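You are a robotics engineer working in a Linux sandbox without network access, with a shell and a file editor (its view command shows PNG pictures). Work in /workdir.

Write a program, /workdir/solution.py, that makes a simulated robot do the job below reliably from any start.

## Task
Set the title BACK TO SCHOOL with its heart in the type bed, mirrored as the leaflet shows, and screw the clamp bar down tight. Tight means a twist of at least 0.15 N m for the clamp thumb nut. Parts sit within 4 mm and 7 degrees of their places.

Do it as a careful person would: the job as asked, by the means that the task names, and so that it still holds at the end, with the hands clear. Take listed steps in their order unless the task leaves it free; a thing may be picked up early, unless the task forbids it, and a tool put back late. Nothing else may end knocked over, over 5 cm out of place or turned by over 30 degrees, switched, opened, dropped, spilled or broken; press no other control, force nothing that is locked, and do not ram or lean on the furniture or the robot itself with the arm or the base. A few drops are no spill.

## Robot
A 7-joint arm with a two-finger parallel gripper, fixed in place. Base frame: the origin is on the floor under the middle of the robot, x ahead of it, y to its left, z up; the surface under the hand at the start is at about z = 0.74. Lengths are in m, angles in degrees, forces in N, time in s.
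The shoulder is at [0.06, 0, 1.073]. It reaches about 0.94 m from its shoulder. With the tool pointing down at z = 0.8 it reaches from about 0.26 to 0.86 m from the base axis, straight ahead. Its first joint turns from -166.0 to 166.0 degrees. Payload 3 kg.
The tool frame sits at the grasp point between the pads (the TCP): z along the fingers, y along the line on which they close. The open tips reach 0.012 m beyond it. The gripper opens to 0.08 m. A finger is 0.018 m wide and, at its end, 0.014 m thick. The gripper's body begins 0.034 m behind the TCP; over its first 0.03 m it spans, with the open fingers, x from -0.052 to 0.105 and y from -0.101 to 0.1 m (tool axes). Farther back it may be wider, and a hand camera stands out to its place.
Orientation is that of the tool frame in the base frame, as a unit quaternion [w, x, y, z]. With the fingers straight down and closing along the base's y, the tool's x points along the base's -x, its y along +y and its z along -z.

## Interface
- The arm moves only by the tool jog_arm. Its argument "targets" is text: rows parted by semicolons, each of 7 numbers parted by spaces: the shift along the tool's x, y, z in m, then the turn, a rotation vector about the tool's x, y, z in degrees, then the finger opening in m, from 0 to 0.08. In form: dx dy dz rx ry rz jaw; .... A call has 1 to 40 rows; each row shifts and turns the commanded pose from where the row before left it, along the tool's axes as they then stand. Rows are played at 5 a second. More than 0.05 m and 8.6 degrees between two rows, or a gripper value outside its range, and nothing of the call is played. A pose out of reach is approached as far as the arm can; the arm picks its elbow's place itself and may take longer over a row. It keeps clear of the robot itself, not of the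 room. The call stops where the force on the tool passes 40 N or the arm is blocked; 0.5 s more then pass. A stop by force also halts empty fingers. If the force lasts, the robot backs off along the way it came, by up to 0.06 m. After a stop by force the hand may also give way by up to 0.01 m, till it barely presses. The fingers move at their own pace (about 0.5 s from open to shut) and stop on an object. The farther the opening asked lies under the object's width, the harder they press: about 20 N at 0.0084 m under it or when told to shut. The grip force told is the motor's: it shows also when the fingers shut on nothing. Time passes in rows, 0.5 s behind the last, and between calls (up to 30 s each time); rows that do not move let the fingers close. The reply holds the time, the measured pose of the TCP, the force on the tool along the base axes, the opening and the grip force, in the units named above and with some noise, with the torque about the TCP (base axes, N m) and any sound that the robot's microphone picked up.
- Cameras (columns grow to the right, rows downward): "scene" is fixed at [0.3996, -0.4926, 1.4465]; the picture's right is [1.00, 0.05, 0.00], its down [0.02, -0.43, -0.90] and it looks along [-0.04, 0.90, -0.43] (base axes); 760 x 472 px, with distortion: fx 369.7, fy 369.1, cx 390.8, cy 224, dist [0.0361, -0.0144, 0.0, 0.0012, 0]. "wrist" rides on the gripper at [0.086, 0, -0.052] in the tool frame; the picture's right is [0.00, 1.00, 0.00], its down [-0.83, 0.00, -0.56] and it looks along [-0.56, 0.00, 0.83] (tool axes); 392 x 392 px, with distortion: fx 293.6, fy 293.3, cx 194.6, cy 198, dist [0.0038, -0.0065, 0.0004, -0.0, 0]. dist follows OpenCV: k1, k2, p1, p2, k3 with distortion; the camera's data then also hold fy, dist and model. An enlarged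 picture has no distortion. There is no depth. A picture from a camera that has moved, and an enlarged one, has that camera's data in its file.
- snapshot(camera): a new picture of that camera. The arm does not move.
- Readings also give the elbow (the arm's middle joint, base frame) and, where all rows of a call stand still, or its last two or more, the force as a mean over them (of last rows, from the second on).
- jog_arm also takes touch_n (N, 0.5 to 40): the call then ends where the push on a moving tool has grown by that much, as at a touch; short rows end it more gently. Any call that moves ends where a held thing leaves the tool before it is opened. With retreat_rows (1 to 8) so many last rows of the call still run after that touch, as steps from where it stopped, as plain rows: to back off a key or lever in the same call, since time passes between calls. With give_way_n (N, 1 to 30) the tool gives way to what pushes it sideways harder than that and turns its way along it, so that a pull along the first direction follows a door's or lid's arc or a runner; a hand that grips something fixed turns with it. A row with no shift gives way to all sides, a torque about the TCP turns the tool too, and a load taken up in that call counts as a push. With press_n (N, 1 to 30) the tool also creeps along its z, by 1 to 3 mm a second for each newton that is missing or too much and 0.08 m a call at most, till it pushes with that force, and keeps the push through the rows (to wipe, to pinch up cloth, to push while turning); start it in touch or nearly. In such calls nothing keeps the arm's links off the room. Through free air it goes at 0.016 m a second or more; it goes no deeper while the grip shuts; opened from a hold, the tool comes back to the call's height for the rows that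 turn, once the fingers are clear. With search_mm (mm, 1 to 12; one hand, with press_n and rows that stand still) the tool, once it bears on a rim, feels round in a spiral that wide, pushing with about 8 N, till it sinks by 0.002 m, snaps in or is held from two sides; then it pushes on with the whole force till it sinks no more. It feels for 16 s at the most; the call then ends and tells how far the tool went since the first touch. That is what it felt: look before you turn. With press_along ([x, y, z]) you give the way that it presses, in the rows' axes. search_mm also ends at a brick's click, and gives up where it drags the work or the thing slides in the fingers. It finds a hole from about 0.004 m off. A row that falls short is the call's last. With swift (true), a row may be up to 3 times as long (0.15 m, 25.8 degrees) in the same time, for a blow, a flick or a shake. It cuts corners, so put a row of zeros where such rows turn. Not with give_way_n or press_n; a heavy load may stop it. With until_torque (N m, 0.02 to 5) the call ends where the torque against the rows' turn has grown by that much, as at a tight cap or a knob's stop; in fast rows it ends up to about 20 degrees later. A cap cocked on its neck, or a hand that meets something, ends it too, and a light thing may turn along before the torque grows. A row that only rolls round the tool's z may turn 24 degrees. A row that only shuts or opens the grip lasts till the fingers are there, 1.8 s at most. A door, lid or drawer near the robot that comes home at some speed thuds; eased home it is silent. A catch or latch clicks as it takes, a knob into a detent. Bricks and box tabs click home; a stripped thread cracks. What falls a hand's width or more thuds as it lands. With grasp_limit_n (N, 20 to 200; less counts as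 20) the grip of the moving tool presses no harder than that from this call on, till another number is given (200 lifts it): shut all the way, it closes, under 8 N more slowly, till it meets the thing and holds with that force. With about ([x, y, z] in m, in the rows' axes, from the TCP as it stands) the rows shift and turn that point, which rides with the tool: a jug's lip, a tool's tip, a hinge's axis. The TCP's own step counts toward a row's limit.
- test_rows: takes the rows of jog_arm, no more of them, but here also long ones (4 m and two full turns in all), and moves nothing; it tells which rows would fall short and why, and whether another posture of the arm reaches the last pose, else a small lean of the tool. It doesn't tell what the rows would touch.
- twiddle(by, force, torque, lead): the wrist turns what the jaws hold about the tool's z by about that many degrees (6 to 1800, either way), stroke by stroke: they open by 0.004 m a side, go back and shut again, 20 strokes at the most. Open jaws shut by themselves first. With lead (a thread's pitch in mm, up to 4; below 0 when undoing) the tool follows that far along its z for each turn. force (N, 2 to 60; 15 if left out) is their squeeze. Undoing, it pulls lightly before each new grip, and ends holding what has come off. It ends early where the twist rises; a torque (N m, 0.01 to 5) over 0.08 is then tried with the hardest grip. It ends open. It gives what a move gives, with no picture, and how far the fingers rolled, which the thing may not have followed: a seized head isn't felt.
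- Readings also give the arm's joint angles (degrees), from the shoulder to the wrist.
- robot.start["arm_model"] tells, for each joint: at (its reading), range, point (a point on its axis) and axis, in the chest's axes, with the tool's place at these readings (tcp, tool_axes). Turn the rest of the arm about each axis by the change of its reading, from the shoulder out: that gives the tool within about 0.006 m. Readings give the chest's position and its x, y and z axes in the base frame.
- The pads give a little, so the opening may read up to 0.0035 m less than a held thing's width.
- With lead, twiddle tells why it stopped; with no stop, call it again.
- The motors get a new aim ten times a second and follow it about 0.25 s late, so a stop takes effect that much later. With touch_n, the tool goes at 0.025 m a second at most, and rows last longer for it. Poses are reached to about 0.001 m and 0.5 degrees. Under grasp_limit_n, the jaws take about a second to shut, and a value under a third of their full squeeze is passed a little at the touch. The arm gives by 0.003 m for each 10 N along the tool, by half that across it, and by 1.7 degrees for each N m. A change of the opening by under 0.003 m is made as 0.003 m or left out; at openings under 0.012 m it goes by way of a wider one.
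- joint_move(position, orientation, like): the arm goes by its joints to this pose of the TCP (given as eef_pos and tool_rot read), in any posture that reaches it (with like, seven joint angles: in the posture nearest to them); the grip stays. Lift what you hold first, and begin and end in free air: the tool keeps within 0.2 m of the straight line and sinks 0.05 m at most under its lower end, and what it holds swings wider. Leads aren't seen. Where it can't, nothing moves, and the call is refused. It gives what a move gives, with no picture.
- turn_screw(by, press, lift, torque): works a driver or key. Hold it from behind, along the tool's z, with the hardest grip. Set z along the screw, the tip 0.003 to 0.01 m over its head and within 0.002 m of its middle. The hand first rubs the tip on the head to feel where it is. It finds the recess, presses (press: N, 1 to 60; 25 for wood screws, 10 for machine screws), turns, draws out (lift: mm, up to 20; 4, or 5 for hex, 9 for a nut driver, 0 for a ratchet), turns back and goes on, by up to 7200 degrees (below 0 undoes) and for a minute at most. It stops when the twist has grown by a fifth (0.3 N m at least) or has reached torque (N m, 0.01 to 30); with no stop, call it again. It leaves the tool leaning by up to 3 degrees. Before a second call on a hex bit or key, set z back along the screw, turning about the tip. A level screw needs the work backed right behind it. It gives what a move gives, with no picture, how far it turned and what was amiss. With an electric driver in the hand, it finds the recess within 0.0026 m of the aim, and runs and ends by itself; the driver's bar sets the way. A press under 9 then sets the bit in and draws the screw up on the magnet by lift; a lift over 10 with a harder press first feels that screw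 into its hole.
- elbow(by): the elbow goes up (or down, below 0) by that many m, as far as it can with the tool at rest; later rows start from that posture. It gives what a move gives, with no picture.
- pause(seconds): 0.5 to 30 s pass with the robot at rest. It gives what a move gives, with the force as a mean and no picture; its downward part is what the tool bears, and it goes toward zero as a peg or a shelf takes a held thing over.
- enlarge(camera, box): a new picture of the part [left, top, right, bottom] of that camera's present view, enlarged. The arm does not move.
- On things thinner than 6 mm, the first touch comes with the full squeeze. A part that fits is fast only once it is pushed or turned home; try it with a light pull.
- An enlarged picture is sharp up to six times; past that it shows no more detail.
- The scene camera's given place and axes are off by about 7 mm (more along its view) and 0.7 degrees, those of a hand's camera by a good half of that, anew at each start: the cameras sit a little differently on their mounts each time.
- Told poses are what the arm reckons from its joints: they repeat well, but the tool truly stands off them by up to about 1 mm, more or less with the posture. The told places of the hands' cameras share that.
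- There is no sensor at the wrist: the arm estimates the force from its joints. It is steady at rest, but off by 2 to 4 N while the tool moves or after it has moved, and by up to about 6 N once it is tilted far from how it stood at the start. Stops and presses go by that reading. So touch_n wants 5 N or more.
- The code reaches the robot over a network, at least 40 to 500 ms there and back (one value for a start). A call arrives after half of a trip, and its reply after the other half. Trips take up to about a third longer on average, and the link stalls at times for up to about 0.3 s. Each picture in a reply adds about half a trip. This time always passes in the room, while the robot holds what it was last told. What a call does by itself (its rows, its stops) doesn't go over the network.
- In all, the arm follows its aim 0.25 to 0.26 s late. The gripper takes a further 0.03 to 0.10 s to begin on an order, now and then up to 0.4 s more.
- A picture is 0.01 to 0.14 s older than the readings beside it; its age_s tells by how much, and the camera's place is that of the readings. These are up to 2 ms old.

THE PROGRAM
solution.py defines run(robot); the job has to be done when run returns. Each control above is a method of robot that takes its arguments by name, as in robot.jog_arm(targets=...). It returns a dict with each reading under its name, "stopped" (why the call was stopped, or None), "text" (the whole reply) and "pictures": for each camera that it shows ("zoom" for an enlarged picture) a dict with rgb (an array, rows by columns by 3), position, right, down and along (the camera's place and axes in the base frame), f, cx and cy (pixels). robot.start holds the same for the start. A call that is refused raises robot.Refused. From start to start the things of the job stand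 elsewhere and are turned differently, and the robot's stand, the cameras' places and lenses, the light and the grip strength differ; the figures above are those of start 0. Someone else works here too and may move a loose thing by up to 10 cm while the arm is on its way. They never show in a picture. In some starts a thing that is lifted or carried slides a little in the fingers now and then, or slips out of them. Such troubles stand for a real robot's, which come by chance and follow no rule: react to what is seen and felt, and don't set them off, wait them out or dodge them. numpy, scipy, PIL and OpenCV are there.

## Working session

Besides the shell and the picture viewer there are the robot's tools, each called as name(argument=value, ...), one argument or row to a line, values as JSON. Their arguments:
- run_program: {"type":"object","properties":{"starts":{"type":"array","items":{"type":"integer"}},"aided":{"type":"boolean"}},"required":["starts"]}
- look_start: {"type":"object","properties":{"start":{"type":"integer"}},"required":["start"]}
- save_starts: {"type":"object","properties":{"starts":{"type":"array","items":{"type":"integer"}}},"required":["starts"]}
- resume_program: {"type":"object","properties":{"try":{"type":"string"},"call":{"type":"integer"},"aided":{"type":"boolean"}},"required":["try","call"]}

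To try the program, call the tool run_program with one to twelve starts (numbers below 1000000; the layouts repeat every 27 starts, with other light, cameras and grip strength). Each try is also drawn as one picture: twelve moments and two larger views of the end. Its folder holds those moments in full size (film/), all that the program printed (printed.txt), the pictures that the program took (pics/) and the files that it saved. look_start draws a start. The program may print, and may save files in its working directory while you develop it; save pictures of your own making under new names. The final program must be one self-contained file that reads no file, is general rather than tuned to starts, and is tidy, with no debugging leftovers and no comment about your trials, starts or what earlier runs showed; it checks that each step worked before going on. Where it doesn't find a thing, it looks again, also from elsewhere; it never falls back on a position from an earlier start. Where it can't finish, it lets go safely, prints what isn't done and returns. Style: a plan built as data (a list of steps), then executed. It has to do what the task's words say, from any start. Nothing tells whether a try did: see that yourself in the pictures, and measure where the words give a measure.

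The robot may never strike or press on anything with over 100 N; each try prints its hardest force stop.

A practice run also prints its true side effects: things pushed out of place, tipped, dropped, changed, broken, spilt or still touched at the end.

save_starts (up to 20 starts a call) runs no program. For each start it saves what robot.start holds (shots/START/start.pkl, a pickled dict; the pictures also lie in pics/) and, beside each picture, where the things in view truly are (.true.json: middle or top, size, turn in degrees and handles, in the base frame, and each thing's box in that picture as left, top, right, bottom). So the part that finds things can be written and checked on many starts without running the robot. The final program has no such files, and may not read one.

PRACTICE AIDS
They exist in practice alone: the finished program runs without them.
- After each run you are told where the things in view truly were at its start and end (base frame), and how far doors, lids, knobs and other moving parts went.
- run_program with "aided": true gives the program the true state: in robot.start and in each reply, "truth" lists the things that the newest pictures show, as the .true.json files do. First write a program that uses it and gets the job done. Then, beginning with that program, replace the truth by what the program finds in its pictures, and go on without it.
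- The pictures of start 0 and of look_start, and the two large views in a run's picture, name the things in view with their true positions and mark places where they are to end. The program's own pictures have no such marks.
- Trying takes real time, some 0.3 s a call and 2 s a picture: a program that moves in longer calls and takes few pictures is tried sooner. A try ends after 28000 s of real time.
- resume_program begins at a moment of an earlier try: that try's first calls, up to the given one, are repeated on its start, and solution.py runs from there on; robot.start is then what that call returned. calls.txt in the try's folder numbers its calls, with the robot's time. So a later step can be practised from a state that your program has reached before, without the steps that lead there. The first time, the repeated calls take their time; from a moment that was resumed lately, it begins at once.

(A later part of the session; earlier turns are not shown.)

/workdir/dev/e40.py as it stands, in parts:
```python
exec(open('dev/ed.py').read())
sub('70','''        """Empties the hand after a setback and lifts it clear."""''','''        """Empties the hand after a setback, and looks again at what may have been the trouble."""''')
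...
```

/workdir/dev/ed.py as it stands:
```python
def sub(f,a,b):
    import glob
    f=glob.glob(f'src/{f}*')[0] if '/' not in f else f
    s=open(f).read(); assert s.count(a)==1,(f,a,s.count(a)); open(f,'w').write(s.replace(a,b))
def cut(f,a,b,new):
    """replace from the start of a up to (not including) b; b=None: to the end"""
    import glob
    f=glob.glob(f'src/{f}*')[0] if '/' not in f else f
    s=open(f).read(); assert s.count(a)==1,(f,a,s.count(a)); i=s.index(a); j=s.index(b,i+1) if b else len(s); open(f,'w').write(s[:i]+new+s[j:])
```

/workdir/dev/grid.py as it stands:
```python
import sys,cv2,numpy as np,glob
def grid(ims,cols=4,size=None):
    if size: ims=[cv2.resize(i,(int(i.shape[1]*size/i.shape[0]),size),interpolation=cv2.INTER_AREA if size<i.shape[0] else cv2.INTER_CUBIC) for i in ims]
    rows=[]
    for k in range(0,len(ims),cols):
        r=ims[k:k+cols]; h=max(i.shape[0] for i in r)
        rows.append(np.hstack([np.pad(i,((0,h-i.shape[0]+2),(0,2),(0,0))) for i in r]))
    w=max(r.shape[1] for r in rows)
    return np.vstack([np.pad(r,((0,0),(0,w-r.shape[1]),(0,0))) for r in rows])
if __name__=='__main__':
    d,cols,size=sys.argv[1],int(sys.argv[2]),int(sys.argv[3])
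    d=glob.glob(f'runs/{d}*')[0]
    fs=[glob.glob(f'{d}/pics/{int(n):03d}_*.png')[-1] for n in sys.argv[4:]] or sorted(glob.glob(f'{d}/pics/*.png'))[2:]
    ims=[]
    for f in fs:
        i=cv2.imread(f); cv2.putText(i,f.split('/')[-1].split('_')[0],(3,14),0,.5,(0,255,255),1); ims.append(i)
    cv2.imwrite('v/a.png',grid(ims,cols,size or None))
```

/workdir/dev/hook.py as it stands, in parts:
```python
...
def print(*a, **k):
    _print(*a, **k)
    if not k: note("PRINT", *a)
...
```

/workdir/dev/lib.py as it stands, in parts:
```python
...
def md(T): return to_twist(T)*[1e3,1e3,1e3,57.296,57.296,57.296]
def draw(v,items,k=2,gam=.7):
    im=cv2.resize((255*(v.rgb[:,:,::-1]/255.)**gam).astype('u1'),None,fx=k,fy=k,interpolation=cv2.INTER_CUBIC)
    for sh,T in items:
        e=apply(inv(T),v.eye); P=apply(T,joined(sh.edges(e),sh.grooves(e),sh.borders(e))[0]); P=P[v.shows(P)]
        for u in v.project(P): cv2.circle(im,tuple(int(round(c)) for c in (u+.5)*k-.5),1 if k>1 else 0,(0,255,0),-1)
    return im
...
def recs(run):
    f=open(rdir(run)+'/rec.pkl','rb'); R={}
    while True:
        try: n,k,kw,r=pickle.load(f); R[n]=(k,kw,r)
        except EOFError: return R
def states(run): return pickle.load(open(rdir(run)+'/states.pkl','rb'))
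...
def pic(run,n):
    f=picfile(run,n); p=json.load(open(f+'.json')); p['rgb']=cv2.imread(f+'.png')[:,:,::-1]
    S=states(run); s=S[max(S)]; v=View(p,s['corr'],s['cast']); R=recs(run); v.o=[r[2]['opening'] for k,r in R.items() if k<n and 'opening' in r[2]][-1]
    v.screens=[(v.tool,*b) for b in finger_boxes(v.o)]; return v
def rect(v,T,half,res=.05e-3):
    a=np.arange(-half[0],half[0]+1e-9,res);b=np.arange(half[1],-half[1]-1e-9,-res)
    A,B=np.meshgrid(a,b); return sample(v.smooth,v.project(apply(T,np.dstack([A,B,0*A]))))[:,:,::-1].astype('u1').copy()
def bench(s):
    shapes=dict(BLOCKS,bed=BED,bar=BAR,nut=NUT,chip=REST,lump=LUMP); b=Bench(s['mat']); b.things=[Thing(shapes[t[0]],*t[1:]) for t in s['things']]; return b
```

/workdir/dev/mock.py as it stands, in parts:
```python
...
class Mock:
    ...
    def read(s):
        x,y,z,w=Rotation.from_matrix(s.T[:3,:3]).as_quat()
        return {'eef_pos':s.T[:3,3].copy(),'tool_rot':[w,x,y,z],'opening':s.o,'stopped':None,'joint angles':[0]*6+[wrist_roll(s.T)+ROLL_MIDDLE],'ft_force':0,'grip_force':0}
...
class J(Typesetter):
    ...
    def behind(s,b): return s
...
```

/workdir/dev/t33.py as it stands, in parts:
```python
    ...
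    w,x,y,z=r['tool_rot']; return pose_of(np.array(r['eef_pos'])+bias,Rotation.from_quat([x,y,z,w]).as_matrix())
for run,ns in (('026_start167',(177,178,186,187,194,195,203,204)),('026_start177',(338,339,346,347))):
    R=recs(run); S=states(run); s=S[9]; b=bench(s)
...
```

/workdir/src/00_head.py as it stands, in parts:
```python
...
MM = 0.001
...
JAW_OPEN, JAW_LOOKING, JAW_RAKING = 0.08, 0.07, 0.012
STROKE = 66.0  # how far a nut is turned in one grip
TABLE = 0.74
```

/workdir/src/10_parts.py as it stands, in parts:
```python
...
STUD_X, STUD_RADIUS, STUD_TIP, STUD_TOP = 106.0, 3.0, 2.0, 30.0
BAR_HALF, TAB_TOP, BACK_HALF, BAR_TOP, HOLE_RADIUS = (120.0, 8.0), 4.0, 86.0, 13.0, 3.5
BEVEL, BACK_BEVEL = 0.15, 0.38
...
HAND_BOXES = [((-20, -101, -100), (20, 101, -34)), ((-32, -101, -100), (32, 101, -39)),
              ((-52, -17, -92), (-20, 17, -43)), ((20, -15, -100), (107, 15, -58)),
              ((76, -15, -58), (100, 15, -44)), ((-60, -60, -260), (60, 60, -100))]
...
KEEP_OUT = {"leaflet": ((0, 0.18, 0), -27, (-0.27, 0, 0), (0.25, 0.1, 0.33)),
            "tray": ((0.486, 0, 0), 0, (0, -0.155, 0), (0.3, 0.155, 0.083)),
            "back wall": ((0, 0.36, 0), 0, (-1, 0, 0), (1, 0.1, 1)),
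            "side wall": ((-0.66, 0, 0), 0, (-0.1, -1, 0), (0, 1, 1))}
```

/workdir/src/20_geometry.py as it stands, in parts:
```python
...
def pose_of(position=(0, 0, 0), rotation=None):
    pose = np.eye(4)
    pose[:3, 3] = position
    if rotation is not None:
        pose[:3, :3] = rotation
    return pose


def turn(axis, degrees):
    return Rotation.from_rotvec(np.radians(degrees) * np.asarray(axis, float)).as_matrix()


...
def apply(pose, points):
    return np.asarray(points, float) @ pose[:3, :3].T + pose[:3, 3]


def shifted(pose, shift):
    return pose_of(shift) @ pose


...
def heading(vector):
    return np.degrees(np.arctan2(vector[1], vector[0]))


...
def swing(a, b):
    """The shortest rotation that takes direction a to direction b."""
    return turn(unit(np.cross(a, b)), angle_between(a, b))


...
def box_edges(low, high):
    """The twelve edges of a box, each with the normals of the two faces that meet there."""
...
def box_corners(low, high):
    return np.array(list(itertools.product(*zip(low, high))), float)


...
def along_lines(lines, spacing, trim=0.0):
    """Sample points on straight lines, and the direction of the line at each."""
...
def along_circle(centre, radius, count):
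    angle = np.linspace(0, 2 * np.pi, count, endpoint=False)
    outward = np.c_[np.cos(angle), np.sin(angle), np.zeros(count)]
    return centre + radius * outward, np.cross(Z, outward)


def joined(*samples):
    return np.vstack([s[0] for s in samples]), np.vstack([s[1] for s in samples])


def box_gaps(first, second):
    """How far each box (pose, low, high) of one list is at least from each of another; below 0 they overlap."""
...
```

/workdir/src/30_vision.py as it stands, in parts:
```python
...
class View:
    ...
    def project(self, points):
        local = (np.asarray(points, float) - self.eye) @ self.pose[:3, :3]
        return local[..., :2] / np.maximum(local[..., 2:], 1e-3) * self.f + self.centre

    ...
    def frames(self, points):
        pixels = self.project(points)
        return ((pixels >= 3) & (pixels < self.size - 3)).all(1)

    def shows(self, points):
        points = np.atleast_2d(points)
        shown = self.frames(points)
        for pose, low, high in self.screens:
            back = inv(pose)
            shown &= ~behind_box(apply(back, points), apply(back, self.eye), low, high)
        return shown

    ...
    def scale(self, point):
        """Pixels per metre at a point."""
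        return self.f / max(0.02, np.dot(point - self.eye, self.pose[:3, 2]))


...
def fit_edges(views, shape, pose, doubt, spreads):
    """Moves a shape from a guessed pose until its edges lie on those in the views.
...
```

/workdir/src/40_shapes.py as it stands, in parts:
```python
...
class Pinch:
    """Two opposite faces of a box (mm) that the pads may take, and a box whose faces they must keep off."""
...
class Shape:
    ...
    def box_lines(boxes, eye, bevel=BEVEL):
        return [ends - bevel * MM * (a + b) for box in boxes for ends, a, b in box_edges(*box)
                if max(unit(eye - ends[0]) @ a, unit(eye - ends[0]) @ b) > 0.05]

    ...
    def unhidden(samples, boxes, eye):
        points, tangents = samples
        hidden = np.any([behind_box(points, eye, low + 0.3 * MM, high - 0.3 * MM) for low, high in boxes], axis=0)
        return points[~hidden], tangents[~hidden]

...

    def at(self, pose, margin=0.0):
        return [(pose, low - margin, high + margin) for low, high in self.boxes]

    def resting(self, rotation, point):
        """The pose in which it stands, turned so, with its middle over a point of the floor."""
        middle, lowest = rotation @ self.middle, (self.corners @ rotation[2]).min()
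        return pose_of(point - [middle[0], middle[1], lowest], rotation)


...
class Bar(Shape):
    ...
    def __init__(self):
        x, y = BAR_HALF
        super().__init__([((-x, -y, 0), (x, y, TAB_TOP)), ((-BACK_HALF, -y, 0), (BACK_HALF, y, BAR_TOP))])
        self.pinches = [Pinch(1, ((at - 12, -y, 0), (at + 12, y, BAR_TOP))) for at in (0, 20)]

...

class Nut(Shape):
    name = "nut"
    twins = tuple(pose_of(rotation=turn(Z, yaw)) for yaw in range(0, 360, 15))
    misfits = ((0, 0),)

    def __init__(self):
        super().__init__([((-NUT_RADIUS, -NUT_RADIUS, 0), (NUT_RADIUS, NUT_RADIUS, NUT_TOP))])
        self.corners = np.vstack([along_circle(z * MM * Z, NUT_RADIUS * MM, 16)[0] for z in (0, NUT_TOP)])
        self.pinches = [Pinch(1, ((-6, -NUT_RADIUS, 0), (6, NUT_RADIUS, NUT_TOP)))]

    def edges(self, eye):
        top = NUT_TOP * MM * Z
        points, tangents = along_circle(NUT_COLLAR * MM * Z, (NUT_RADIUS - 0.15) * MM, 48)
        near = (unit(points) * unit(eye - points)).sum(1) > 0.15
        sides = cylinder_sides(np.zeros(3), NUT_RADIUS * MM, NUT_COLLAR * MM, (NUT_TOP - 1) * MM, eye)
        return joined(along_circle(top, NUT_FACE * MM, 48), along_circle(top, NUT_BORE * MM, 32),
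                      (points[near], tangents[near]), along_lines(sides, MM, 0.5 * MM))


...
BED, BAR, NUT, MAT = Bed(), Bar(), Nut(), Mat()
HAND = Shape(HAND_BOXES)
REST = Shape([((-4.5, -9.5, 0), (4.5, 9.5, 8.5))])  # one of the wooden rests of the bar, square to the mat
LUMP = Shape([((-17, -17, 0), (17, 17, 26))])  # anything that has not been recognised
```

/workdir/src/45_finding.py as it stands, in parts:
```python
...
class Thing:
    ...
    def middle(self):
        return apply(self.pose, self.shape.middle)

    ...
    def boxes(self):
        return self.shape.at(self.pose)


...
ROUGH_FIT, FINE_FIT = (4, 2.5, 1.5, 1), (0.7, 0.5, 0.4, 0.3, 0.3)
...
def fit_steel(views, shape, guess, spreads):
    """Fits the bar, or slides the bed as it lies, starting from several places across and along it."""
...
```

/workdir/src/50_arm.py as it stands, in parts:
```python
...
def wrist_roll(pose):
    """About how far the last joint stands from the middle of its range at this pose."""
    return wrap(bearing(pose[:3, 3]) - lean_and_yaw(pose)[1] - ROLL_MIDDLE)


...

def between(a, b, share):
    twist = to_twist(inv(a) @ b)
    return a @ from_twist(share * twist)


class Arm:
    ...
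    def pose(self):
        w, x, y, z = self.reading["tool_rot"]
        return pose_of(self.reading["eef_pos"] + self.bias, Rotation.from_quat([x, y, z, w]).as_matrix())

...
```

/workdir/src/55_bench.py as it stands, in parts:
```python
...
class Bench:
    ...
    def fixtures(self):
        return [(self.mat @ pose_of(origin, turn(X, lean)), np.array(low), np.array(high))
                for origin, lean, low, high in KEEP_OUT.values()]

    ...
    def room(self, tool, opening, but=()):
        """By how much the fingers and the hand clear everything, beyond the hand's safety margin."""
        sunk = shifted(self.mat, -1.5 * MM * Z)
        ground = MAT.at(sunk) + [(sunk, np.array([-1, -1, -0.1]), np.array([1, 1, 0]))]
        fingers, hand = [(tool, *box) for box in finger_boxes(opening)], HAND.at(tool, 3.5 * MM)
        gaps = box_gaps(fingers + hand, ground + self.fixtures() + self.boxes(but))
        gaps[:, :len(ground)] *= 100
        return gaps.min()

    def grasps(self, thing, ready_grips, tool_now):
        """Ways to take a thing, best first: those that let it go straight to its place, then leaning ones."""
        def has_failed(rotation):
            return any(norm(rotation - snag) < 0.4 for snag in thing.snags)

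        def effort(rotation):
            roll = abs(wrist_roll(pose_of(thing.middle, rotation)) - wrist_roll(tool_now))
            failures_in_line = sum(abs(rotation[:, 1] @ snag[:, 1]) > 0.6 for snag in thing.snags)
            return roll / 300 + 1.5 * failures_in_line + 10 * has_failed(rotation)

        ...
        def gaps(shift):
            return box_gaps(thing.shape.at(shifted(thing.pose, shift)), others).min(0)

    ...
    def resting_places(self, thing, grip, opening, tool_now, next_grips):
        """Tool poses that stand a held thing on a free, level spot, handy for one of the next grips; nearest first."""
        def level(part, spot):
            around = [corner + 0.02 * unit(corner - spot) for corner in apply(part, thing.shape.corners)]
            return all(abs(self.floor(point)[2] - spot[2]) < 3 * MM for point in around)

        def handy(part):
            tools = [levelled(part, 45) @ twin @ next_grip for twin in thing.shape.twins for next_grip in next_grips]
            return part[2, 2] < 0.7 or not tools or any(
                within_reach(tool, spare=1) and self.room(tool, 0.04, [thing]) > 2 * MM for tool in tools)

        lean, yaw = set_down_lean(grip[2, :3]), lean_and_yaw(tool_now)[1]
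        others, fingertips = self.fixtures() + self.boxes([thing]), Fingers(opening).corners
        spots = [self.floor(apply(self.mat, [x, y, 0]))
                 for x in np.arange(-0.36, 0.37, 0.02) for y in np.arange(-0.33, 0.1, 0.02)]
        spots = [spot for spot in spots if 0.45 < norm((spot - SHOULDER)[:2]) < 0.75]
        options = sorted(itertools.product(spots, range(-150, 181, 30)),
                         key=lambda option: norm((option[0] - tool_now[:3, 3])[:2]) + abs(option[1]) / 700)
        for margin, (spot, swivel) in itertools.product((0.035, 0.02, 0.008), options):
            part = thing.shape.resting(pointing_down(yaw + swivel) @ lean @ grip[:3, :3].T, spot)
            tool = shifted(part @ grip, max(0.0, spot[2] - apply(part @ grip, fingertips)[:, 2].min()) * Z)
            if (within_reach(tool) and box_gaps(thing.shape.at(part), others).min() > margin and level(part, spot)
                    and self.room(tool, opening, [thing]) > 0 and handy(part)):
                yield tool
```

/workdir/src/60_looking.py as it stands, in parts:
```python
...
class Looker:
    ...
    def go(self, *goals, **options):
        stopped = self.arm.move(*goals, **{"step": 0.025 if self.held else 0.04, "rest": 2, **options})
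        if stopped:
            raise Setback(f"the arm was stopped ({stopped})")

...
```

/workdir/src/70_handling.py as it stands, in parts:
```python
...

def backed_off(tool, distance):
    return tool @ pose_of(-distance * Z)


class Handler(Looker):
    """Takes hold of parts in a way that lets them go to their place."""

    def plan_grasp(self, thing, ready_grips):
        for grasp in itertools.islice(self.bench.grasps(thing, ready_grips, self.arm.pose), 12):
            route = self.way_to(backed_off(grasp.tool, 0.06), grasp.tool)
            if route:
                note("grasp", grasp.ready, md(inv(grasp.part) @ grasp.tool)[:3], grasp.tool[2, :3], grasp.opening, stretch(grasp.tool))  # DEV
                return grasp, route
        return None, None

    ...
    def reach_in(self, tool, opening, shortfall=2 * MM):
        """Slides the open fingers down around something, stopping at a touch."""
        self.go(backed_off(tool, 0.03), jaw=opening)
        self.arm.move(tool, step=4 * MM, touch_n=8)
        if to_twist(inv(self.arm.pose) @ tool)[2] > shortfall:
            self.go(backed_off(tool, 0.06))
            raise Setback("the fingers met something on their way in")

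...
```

View /workdir/v/a.png

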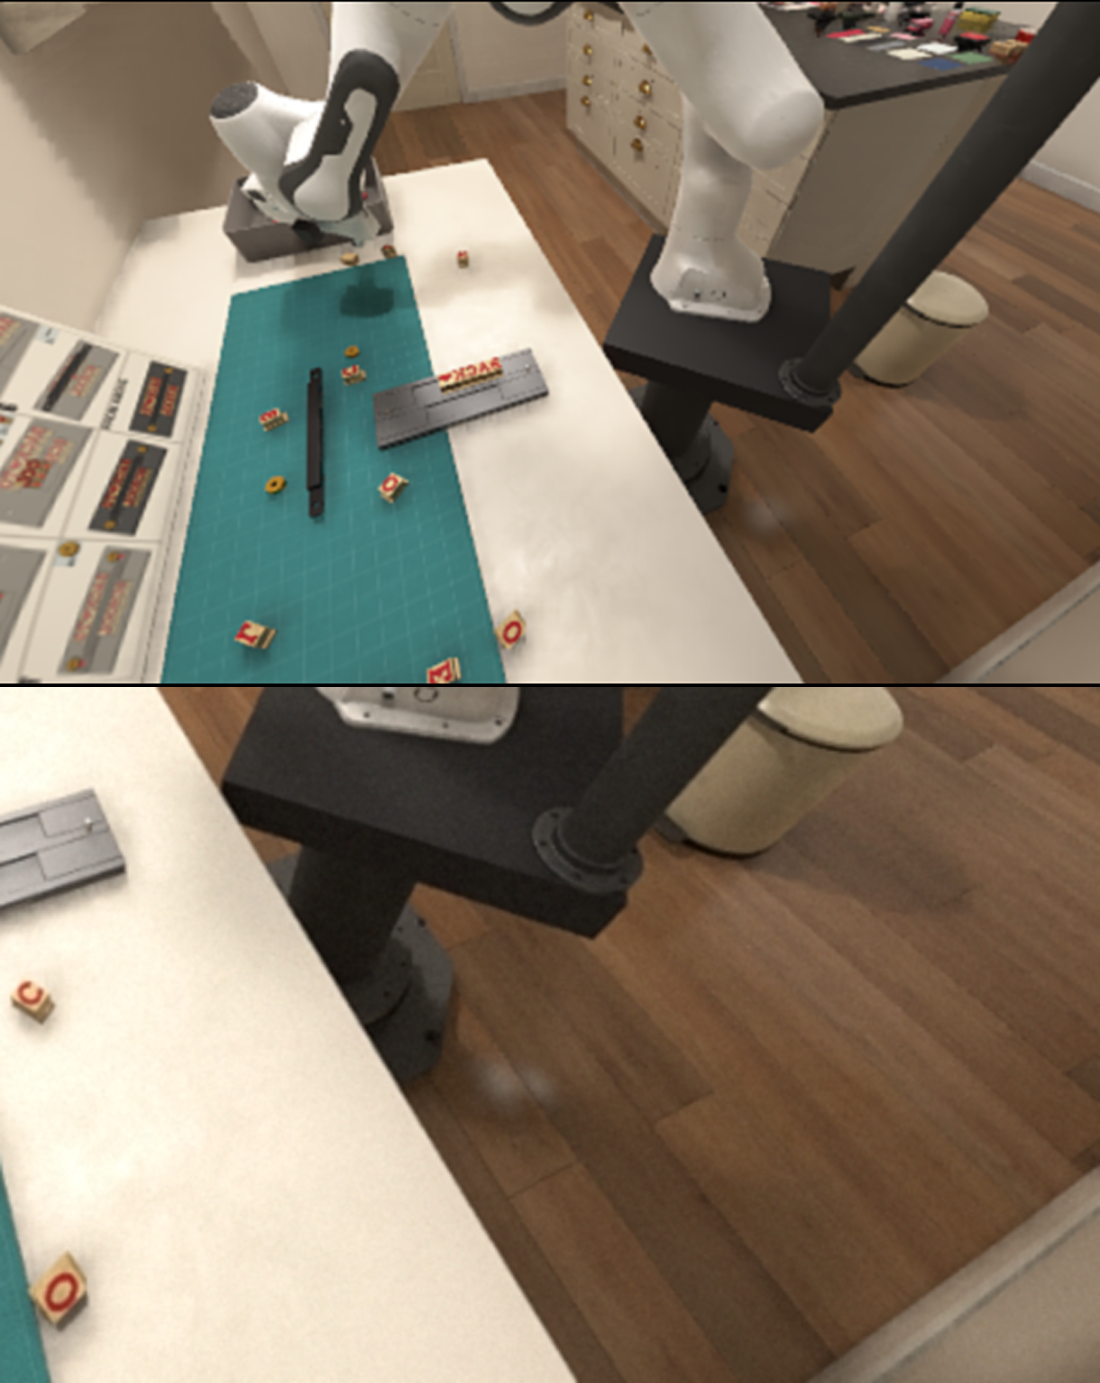

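```bash
cd /workdir && cat > dev/t42.py <<'EOF'
exec(open('dev/lib.py').read())
def P(r):
    w,x,y,z=r['tool_rot']; return pose_of(r['eef_pos'],Rotation.from_quat([x,y,z,w]).as_matrix())
run='027_start194'; R=recs(run); b=bench(states(run)[9]); tray=[b.fixtures()[1]]
for k in (198,221,244):
    T=P(R[k][2]); print(k,md(inv(b.mat)@T)[:3])
    for d in (0,10,20,30,45,60):
        print('  ',d,(box_gaps(HAND.at(T@pose_of(d*MM*Z)),tray).ravel()*1000).round(1))
T=P(R[221][2])
for i in (3,4): print(apply(inv(b.mat)@T@pose_of(15*MM*Z),box_corners(*HAND.boxes[i]))*1000)
EOF
python3 dev/t42.py; for r in 024_start130 021_start17; do grep -B3 "passed its limit" runs/$r/notes.txt | cut -c1-150 | head -6; done
```

```text
198 [372.22 -92.78  76.6 ]
   0 [32.7 22.6 49.8  6.  11.9 59. ]
   10 [32.7 22.6 49.   6.  14.6 50. ]
   20 [32.7 22.6 48.4  6.  18.  40.9]
   30 [32.7 22.6 48.2  6.  21.5 31.8]
   45 [32.7 22.6 48.5  7.  26.6 21.2]
   60 [32.7 22.6 49.6 12.2 31.8 21.2]
221 [377.52 -94.42  76.  ]
   0 [27.7 17.6 45.1  0.7  6.4 58.2]
   10 [27.7 17.6 44.3  0.5  8.9 49.1]
   20 [27.7 17.6 43.7  0.5 12.4 40. ]
   30 [27.7 17.6 43.5  0.5 15.9 31. ]
   45 [27.7 17.6 43.8  1.3 21.1 17.3]
   60 [27.7 17.6 44.9  6.5 26.3 16. ]
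244 [377.16 -94.91  76.2 ]
   0 [28.1 18.  45.4  0.3  6.2 57.6]
   10 [28.1 18.  44.6  0.3  9.1 48.6]
   20 [28.1 18.  44.1  0.3 12.7 39.5]
   30 [28.1 18.  43.9  0.3 16.2 30.5]
   45 [28.1 18.  44.3  1.5 21.5 16.9]
   60 [28.1 18.  45.4  6.8 26.8 16.1]
[[ 430.51 -112.49  144.67]
 [ 415.91 -102.64  106.54]
 [ 413.35 -137.09  144.88]
 [ 398.75 -127.24  106.76]
 [ 495.14 -157.88  108.18]
 [ 480.54 -148.03   70.06]
 [ 477.98 -182.49  108.4 ]
 [ 463.38 -172.64   70.27]]
[[ 457.51 -131.85   83.06]
 [ 452.64 -128.57   70.35]
 [ 440.35 -156.46   83.27]
 [ 435.48 -153.18   70.56]
 [ 475.34 -144.38   72.99]
 [ 470.47 -141.09   60.28]
 [ 458.18 -168.98   73.21]
 [ 453.31 -165.7    60.5 ]]
#382 settle 3 [-0.06 -0.08  0.13  0.1  -0.08  0.15] 0.6298
#383 lower 0.7 [ 0.14 -0.29  1.37 -0.1  -0.08 -0.15] [2.1, 1.2, 1.1]
#384 slide [-0.11 -0.21  1.55 -0.1  -0.08 -0.15] [0.4, 3.1, 0.1]
#385 stopped: stopped in row 2: the force on the tool passed its limit at 40 N (the readings are from after the stop); the commanded pose is now the m
#497 settle 0 [ 0.17 -0.86  0.74  0.26  0.1  -0.11] 3.076
#498 settle 1 [ 0.24 -0.34 -0.15 -0.23 -0.07 -0.02] 0.8452
#499 lower 10.42 [-0.35  0.38 10.23 -0.15 -0.01  0.02] [2.2, 0.2, 0.8]
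#500 stopped: stopped in row 2: the force on the tool passed its limit at 47 N (the readings are from after the stop); the commanded pose is now the m
--
chest axes: [[1.0, 0.0, 0.0003], [0.0, 1.0, 0.0], [-0.0003, 0.0, 1.0]]
```

```bash
cd /workdir && cat > dev/t43.py <<'EOF'
exec(open('dev/lib.py').read())
ims=[]
for run in ('027_start194','027_start191','027_start196'):
    R=recs(run); S=states(run); b=bench(S[4]); T,lo,hi=b.fixtures()[1]
    c=apply(T,[0,-.155,.083]); got=[]
    for k,r in R.items():
        if r[0]=='enlarge' and r[1]['camera']=='wrist' and r[1]['box'][2]-r[1]['box'][0]>380:
            v=pic(run,k)
            if v.shows(c)[0] and v.scale(c)<3000: got.append((k,v))
    print(run,[k for k,v in got])
    for k,v in (got[:1]+got[-1:]):
        im=cv2.resize(v.rgb[:,:,::-1],None,fx=3,fy=3,interpolation=cv2.INTER_CUBIC)
        P=apply(T,along_lines([e for e,_,_ in box_edges(lo,hi)],.005)[0])
        for u in v.project(P[v.frames(P)]): cv2.circle(im,tuple(int(x) for x in (u+.5)*3),1,(0,255,0),-1)
        u=np.clip(v.project(c)*3,210,392*3-210).astype(int); im=im[u[1]-210:u[1]+210,u[0]-210:u[0]+210].copy(); cv2.putText(im,f'{run[-3:]} {k} {v.scale(c)*3/1000:.1f}px/mm',(4,16),0,.55,(0,255,255),1); ims.append(im)
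cv2.imwrite('v/a.png',grid(ims,3))
EOF
python3 dev/t43.py
```

```text
027_start194 [27]
027_start191 [27]
027_start196 [27, 286]
```

View /workdir/v/a.png

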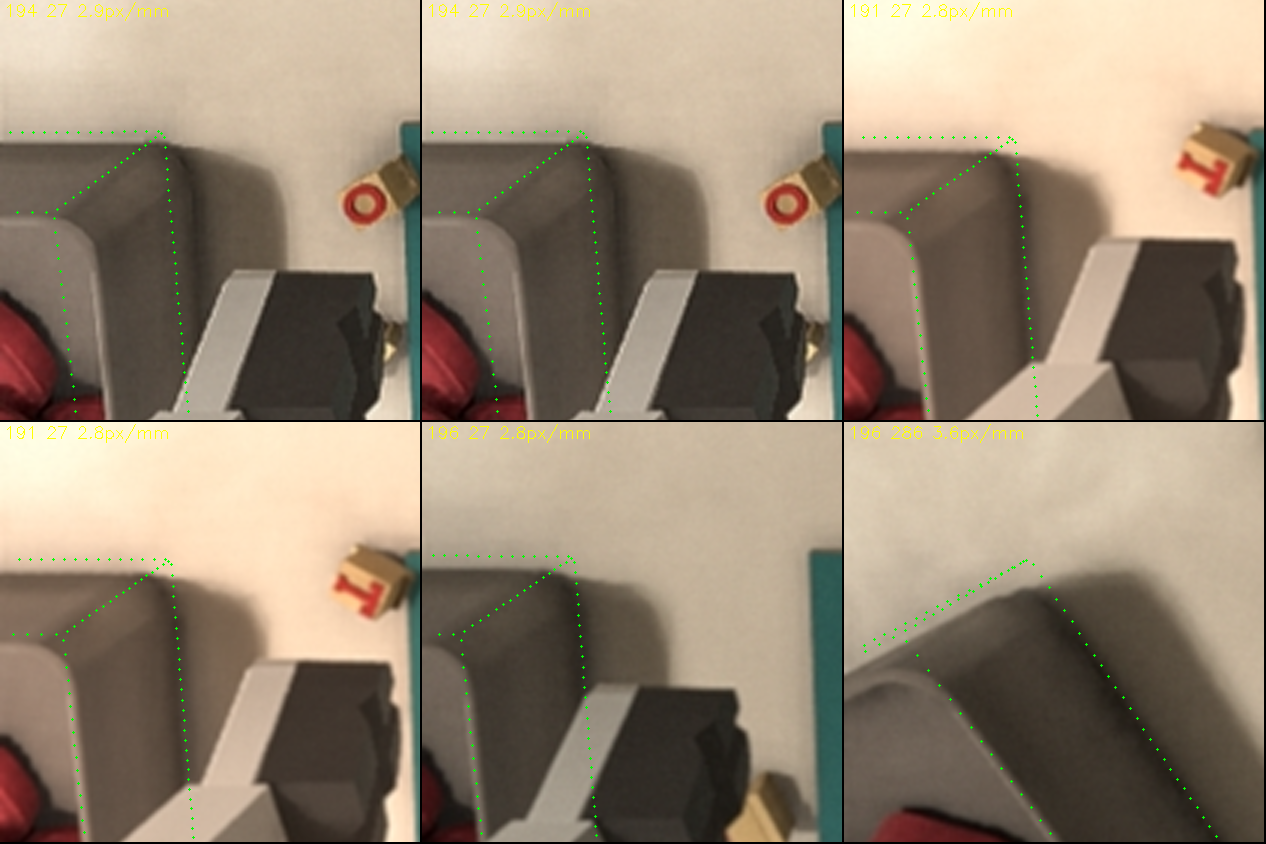

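```bash
cd /workdir
cat > dev/t44.py <<'EOF'
exec(open('dev/lib.py').read())
ims=[]; done={}
for d in sorted(glob.glob('runs/02[4-7]*/states.pkl'))[::-1]:
    run=d.split('/')[1]; L=int(run.split('start')[1])%27
    if L in done: continue
    try:
        R=recs(run); S=states(run); b=bench(S[4])
    except Exception: continue
    if 0 not in S: continue
    c=apply(b.mat,[.486,-.12,.08]); got=[]
    for k,r in R.items():
        if k<S[3]['call']+1 and r[0]=='enlarge' and r[1]['camera']=='wrist' and r[1]['box'][2]-r[1]['box'][0]>380:
            v=pic(run,k)
            if v.shows(c)[0]: got.append((k,v))
    if not got: print(run,'none'); continue
    k,v=got[-1]
    im=rect(v,b.mat@pose_of([.486,-.12,.08]),(.045,.05),.0005); im[::4,90]=(0,255,0); cv2.putText(im,f'L{L} {run.split("start")[1]}',(4,16),0,.5,(0,255,255),1); done[L]=im
cv2.imwrite('v/a.png',grid([done[L] for L in sorted(done)],7))
EOF
python3 dev/t44.py
```

```text
025_start160 none
025_start156 none
025_start147 none
024_start134 none
024_start130 none
```

View /workdir/v/a.png

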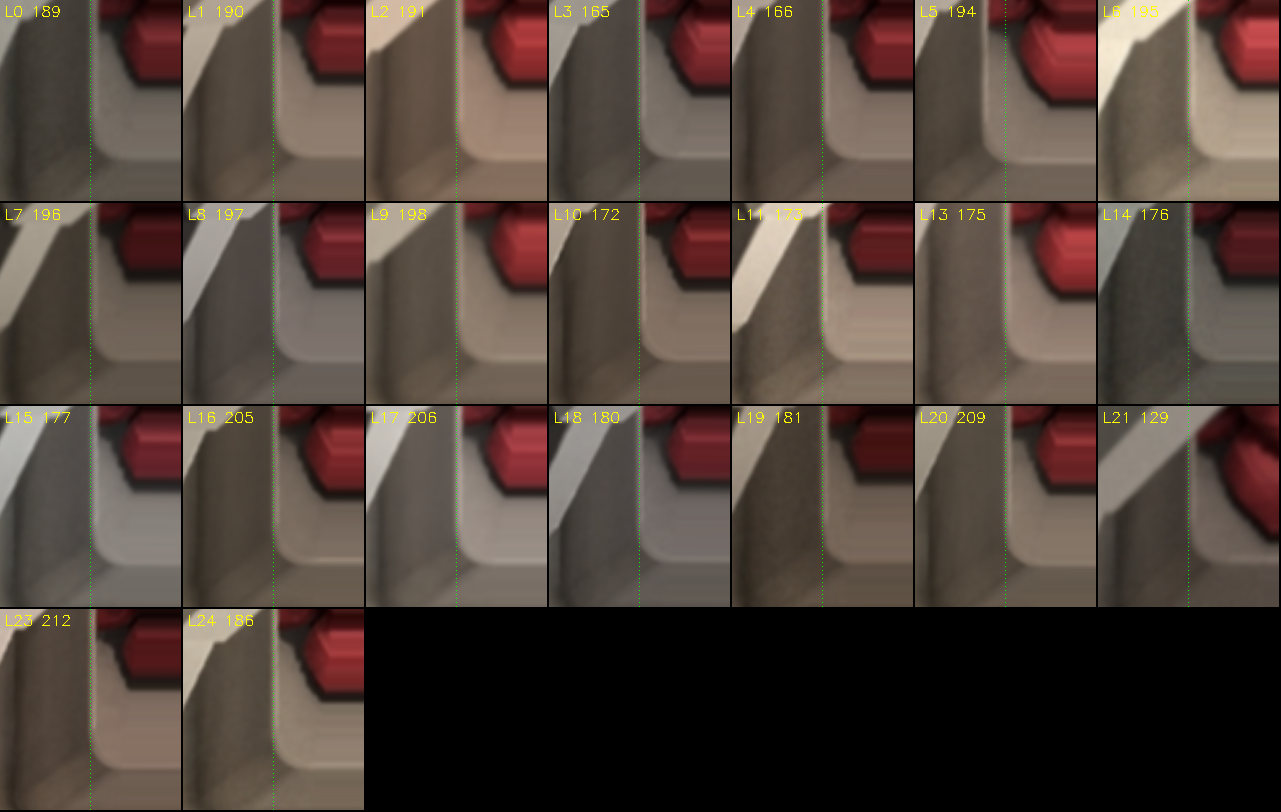

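```bash
cd /workdir && for d in runs/026_start167 runs/027*; do echo $d $(grep -m1 " calib \[" $d/notes.txt) $(grep -m1 " mat \[" $d/notes.txt); done; cat > dev/t45.py <<'EOF'
exec(open('dev/lib.py').read())
ims=[]
for run in ('026_start167','027_start194','027_start196'):
    R=recs(run); S=states(run); b=bench(S[4]); print(run,md(b.mat))
    c=apply(b.mat,[.486,-.12,.08])
    for k,r in R.items():
        if k<S[3]['call']+1 and r[0]=='enlarge' and r[1]['camera']=='wrist' and r[1]['box'][2]-r[1]['box'][0]>380:
            v=pic(run,k)
            if v.frames([c])[0]:
                im=rect(v,b.mat@pose_of([.486,-.1,.08]),(.045,.07),.0005); im[::4,90]=(0,255,0); cv2.putText(im,f'{k} {run.split("start")[1]}',(4,16),0,.5,(0,255,255),1); ims.append(im); print(k,apply(inv(b.mat),v.eye))
cv2.imwrite('v/a.png',grid(ims,7))
EOF
python3 dev/t45.py
```

```text
runs/026_start167 #4 calib [-0.88 3.12 3.35 0.03 0.07 -0. ] 0.8568 #11 mat [-9.87 -1.69 -0. -0. 0. 0.31] 0.8186
runs/027_start189 #4 calib [0.7 1.74 0.01 0.26 0.24 0.09] 0.8788 #11 mat [ 2.36 1.62 -0. -0. 0. 0.28] 0.8822
runs/027_start190 #4 calib [-4.66 -4.95 4.12 0.45 -0.07 -0.18] 0.8571 #11 mat [-14.9 -25.92 -0. -0. 0. -0.17] 0.8775
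runs/027_start191 #4 calib [ 3.18 3.24 3.49 0.33 -0.19 0.3 ] 0.8669 #11 mat [ 2.11 -2.73 -0. -0. -0. 0.14] 0.8781
runs/027_start194 #4 calib [ 0.34 1.82 -1.74 0.49 -0.34 0.08] 0.8636 #11 mat [-15.53 11. -0. -0. 0. 0.18] 0.8192
runs/027_start195 #4 calib [ 0.76 -1.52 3.12 0.13 0.09 -0.03] 0.8693 #11 mat [16.56 -3.55 -0. -0. -0. -0.23] 0.8253
runs/027_start196 #4 calib [ 0.88 -5.13 0.05 0.02 0.12 0.34] 0.8586 #11 mat [ 10.74 -29.12 -0. -0. 0. 0.59] 0.8781
runs/027_start197 #4 calib [ 1.83 -2.81 -1.26 -0.02 -0.02 0. ] 0.8584 #11 mat [ 7.28 -8.7 -0. -0. 0. -0.01] 0.8772
runs/027_start198 #4 calib [-2.12 0.35 8.84 0.46 0.33 0.22] 0.861 #11 mat [ -1.14 -18.01 -0. -0. 0. 1.43] 0.8794
runs/027_start205 #4 calib [ 0.36 1.37 0.37 0.19 -0.1 0.02] 0.8624 #11 mat [-12.63 2.44 -0. -0. 0. 0.11] 0.8127
runs/027_start206 #4 calib [-1.32 -1.76 -1.48 -0. 0.08 -0.14] 0.8681 #11 mat [-21.35 6.7 -0. -0. 0. -0.3 ] 0.8782
runs/027_start209 #4 calib [ 4.97 1.81 -6.03 0.29 0.24 -0.27] 0.8585 #11 mat [-8.65 -4.36 -0. -0. 0. 0.36] 0.8893
runs/027_start212 #4 calib [0.34 0.87 0.78 0.53 0.23 0.51] 0.8682 #11 mat [ 4.07 -8.27 -0. -0. 0. 0.43] 0.8732
026_start167 [474.22 529.82 740.    -0.     0.   -44.89]
14 [ 0.3  -0.29  0.38]
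027_start194 [474.74 530.9  740.    -0.     0.   -44.88]
27 [ 0.3  -0.29  0.37]
027_start196 [536.76 539.   740.    -0.     0.   -45.03]
27 [ 0.3  -0.28  0.37]
```

View /workdir/v/a.png

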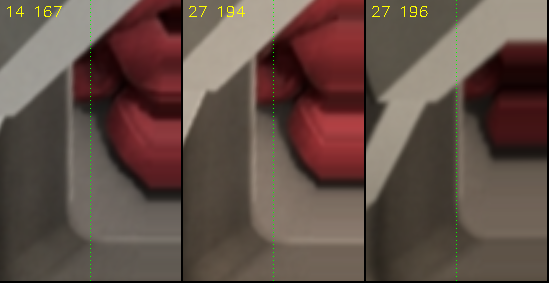

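```bash
cd /workdir && cp -r src dev/src027 && cat > dev/e41.py <<'EOF'
exec(open('dev/ed.py').read())
# tray
sub('10','"tray": ((0.486, 0, 0), 0, (0, -0.155, 0), (0.3, 0.155, 0.083))','"tray": ((0.473, 0, 0), 0, (0, -0.158, 0), (0.3, 0.158, 0.083))')
cut('70','def backed_off(tool, distance):','class Handler','')
sub('50','''def between(a, b, share):''','''def backed_off(tool, distance):
    return tool @ pose_of(-distance * Z)


def between(a, b, share):''')
sub('40','''HAND = Shape(HAND_BOXES)
''','''HAND = Shape(HAND_BOXES)
HAND_COMING = Shape(HAND_BOXES - np.outer((APPROACH / MM, 0), Z))  # what it sweeps on its way in
''')
sub('00','''STROKE = 66.0''','''APPROACH = 0.06  # how far the hand comes in along its fingers
STROKE = 66.0''')
s=open('src/70_handling.py').read().replace('tool, 0.06)','tool, APPROACH)'); open('src/70_handling.py','w').write(s)
sub('70','self.go(backed_off(tool, 0.03), jaw=opening)','self.go(backed_off(tool, 0.03), jaw=opening, step=5 * MM, touch_n=10)')
sub('55','''        gaps[:, :len(ground)] *= 100
        return gaps.min()
''','''        gaps[:, :len(ground)] *= 100
        return min(gaps.min(), self.berth(tool))

    def berth(self, tool):
        """By how much the hand clears the fixtures on its way in."""
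        return box_gaps(HAND_COMING.at(tool), self.fixtures()).min()
''')
sub('55','''            roll = abs(wrist_roll(pose_of(thing.middle, rotation)) - wrist_roll(tool_now))
''','''            tool = pose_of(thing.middle, rotation)
            roll = abs(wrist_roll(tool) - wrist_roll(tool_now))
            cramped = np.clip(1 - self.berth(tool) / 0.015, 0, 1)
''')
sub('55','return roll / 300 + 1.5','return roll / 300 + 0.7 * cramped + 1.5')
sub('55','for x in np.arange(-0.36, 0.37, 0.02)','for x in np.arange(-0.36, 0.31, 0.02)')
# bar on any face
sub('40','''    def at(self, pose, margin=0.0):''','''    def up(self, _pose):
        """Which of its axes is to point up when it is set down from this pose."""
        return Z

    def at(self, pose, margin=0.0):''')
cut('40','''        self.pinches = [Pinch(1, ((at - 12''','class Nut(Shape)','''        self.pinches = [Pinch(axis, ((at - 12, -y, 0), (at + 12, y, BAR_TOP))) for axis in (1, 2) for at in (0, 20)]

    def up(self, pose):
        return max((Z, Y, -Y, -Z), key=lambda axis: pose[2, :3] @ axis)

    def on_each_face(self, pose):
        """The four poses in which it may lie along the same line, as high as in this one."""
        level, foot = turn(Z, heading(pose[:3, 0])), apply(pose, self.middle) - self.middle[2] * Z
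        level = swing(level[:, 0], pose[:3, 0]) @ level
        return [pose_of(foot, level) @ self.resting(turn(X, roll), 0 * Z) for roll in range(0, 360, 90)]

    def edges(self, eye):
        tab = along_lines(self.box_lines(self.boxes[:1], eye, 0), 2 * MM, 2 * MM)
        back = along_lines(self.box_lines(self.boxes[1:], eye, BACK_BEVEL), 2.5 * MM, MM)
        on_tab = np.abs(tab[0][:, 0]) > BACK_HALF * MM
        on_back = (back[0][:, 2] > TAB_TOP * MM) | (np.abs(back[1][:, 0]) > 0.5)
        holes = [along_circle(np.array([at, 0, z]) * MM, HOLE_RADIUS * MM, 16)
                 for at in (-STUD_X, STUD_X) for z in (0, TAB_TOP)]
        samples = joined([part[on_tab] for part in tab], [part[on_back] for part in back], *holes)
        return self.unhidden(samples, self.boxes, eye)


''')
EOF
python3 dev/e41.py && cat > dev/t46.py <<'EOF'
exec(open('dev/lib.py').read())
import re
for d in sorted(glob.glob('runs/%s/notes.txt'%sys.argv[1])):
    run=d.split('/')[1]; R=recs(run); S=states(run)
    if 18 not in S: continue
    b=bench(S[18]); ks=[k for k,r in R.items() if r[0]=='enlarge']
    for m in list(re.finditer(r'#(\d+) examine bar@\[(.*?)\] yaw (\S+)',open(d).read()))[:4]:
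        k=int(m[1]); k2=[q for q in ks if q<=k and R[q][1]['box'][2]-R[q][1]['box'][0]>380][-2:]
        T=pose_of(np.array(m[2].split(),float)*MM-6.5*MM*Z,turn(Z,float(m[3])))
        skip=[t for t in b.things if t.shape in (BAR,BED)]
        views=[pic(run,q).behind(b.boxes(skip)) for q in k2]
        tr=[t for t in R[k2[1]][2].get('truth',[]) if 'bar' in t['name']]
        out=[]; t0=time.time()
        for g in BAR.on_each_face(T):
            f=max((fit_steel(views,BAR,shifted(g,r*MM*Z),ROUGH_FIT+FINE_FIT) for r in (-6,0,6)),key=lambda f:f.match); out.append('%.2f z%.1f'%(f.match,f.middle[2]*1000))
        print(run,k,tr and (tr[0]['tilt'],tr[0]['centre'][2]),out,'%.0fs'%(time.time()-t0),flush=True)
EOF
(timeout 570 python3 dev/t46.py '027*' > v/o1.txt &  timeout 570 python3 dev/t46.py '026*' > v/o2.txt; wait); cat v/o1.txt v/o2.txt
```

```text
027_start189 414 (0, 0.752) ['0.75 z752.0', '0.53 z746.2', '0.76 z743.0', '0.53 z742.6'] 19s
027_start189 429 (0, 0.752) ['0.78 z751.6', '0.52 z745.5', '0.79 z742.8', '0.52 z749.7'] 15s
027_start189 447 (0, 0.746) ['0.80 z746.4', '0.52 z736.5', '0.80 z737.5', '0.48 z747.5'] 15s
027_start190 431 (0, 0.759) ['0.77 z758.7', '0.61 z738.8', '0.77 z749.7', '0.56 z752.1'] 13s
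027_start191 412 (0, 0.759) ['0.83 z759.7', '0.59 z741.0', '0.82 z750.7', '0.51 z744.5'] 13s
027_start194 453 (0, 0.759) ['0.80 z760.0', '0.60 z741.8', '0.79 z751.0', '0.58 z742.3'] 13s
027_start194 483 (0, 0.746) ['0.80 z746.9', '0.46 z751.7', '0.80 z738.0', '0.58 z733.9'] 13s
027_start194 513 (0, 0.746) ['0.79 z746.8', '0.46 z758.5', '0.79 z737.9', '0.56 z733.8'] 13s
027_start195 408 (0, 0.759) ['0.79 z758.8', '0.52 z751.9', '0.78 z749.8', '0.60 z746.8'] 12s
027_start195 424 (180, 0.752) ['0.77 z760.4', '0.62 z753.1', '0.78 z751.4', '0.55 z741.8'] 12s
027_start195 436 (180, 0.752) ['0.79 z760.4', '0.54 z749.2', '0.78 z751.5', '0.53 z753.3'] 12s
027_start195 448 (180, 0.752) ['0.79 z760.7', '0.62 z743.1', '0.79 z753.4', '0.52 z744.0'] 12s
027_start196 417 (0, 0.759) ['0.80 z759.4', '0.47 z766.9', '0.80 z750.5', '0.55 z751.6'] 12s
027_start197 388 (0, 0.759) ['0.85 z759.1', '0.60 z755.0', '0.82 z749.9', '0.58 z741.1'] 12s
027_start198 401 (0, 0.752) ['0.77 z752.1', '0.51 z750.4', '0.76 z743.2', '0.54 z739.2'] 13s
027_start198 418 (0, 0.746) ['0.81 z745.0', '0.52 z739.3', '0.81 z736.0', '0.52 z729.3'] 13s
027_start205 438 (0, 0.759) ['0.84 z759.1', '0.59 z741.9', '0.85 z750.1', '0.58 z752.9'] 13s
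027_start206 405 (2, 0.756) ['0.76 z756.1', '0.50 z741.2', '0.75 z747.2', '0.47 z755.2'] 12s
027_start209 418 (0, 0.759) ['0.84 z760.3', '0.57 z742.8', '0.84 z751.3', '0.56 z755.9'] 12s
027_start212 425 (0, 0.752) ['0.83 z752.5', '0.57 z736.4', '0.84 z743.5', '0.55 z751.8'] 12s
026_start165 374 (0, 0.752) ['0.81 z751.6', '0.51 z734.9', '0.81 z742.6', '0.51 z755.8'] 14s
026_start166 366 (0, 0.759) ['0.84 z759.2', '0.55 z748.9', '0.84 z750.2', '0.62 z743.1'] 16s
026_start167 433 (0, 0.759) ['0.81 z758.7', '0.61 z739.5', '0.78 z749.7', '0.52 z750.4'] 15s
026_start172 426 (0, 0.759) ['0.83 z759.8', '0.58 z742.3', '0.82 z750.8', '0.59 z759.8'] 13s
026_start173 414 (0, 0.752) ['0.79 z749.3', '0.48 z752.2', '0.76 z740.2', '0.57 z733.5'] 13s
026_start173 429 (0, 0.752) ['0.80 z750.5', '0.57 z736.3', '0.78 z742.2', '0.60 z744.3'] 13s
026_start173 447 (0, 0.752) ['0.83 z750.6', '0.55 z733.5', '0.84 z741.7', '0.56 z743.4'] 12s
026_start175 382 (0, 0.759) ['0.80 z758.3', '0.60 z737.7', '0.80 z749.3', '0.55 z752.9'] 12s
026_start176 381 (0, 0.752) ['0.79 z752.3', '0.57 z746.4', '0.80 z743.3', '0.54 z740.2'] 12s
026_start176 398 (0, 0.752) ['0.85 z752.0', '0.58 z748.8', '0.84 z743.0', '0.59 z729.5'] 12s
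026_start177 413 (0, 0.759) ['0.79 z760.8', '0.62 z742.1', '0.79 z751.9', '0.54 z749.7'] 12s
026_start178 424 (0, 0.759) ['0.79 z758.9', '0.56 z757.6', '0.80 z749.9', '0.61 z740.5'] 12s
026_start180 380 (0, 0.752) ['0.80 z750.8', '0.53 z750.0', '0.72 z741.8', '0.52 z750.5'] 12s
026_start180 397 (0, 0.752) ['0.80 z750.6', '0.49 z755.3', '0.80 z741.6', '0.49 z732.8'] 12s
026_start181 403 (0, 0.752) ['0.80 z752.4', '0.60 z751.3', '0.79 z743.4', '0.55 z742.8'] 12s
026_start186 451 (0, 0.752) ['0.81 z752.4', '0.64 z758.1', '0.80 z743.5', '0.55 z736.6'] 12s
026_start186 468 (0, 0.746) ['0.83 z746.1', '0.53 z731.9', '0.83 z737.2', '0.50 z747.7'] 12s
```

```bash
cd /workdir && cat > dev/t47.py <<'EOF'
exec(open('dev/lib.py').read())
ims=[]
for run,ks,p,yaw in (('027_start195',(405,408),(669.5,-49.9,758.8),90),('027_start195',(421,424),(698.2,-49.2,760.4),89.3)):
    T=pose_of(np.array(p)*MM-6.5*MM*Z,turn(Z,yaw)); views=[pic(run,q) for q in ks]
    for g in BAR.on_each_face(T)[::2]:
        f=max((fit_steel(views,BAR,shifted(g,r*MM*Z),ROUGH_FIT+FINE_FIT) for r in (-6,0,6)),key=lambda f:f.match)
        print(md(g),md(f.pose),f.match,[fit_edges([v],BAR,f.pose,(.001,)*6,(.3,))[1] for v in views])
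        im=draw(views[0],[(BAR,f.pose)],4); u=(views[0].project(f.middle)*4).astype(int); ims.append(im[u[1]-70:u[1]+70,u[0]-560:u[0]+560])
cv2.imwrite('v/a.png',grid(ims,1))
EOF
python3 dev/t47.py
```

```text
[669.5 -49.9 752.3   0.    0.   90. ] [669.48 -49.93 752.31  -0.05   0.05  90.04] 0.7911836918870881 [0.7570871684778471, 0.8507536068595967]
[669.5  -49.9  765.3  127.28 127.28   0.  ] [669.5  -49.92 756.34 127.19 127.31  -0.06] 0.7783684600300246 [0.7501542572734919, 0.8277913242494865]
[698.2 -49.2 753.9   0.    0.   89.3] [698.22 -49.13 753.93   0.21  -0.22  89.28] 0.7718443766906078 [0.7803956170946095, 0.7431817777505932]
[698.2  -49.2  766.9  128.05 126.5    0.  ] [ 698.24  -49.15  757.95 -127.96 -126.33   -0.29] 0.7754975717501505 [0.7793279644468164, 0.7687781704153226]
```

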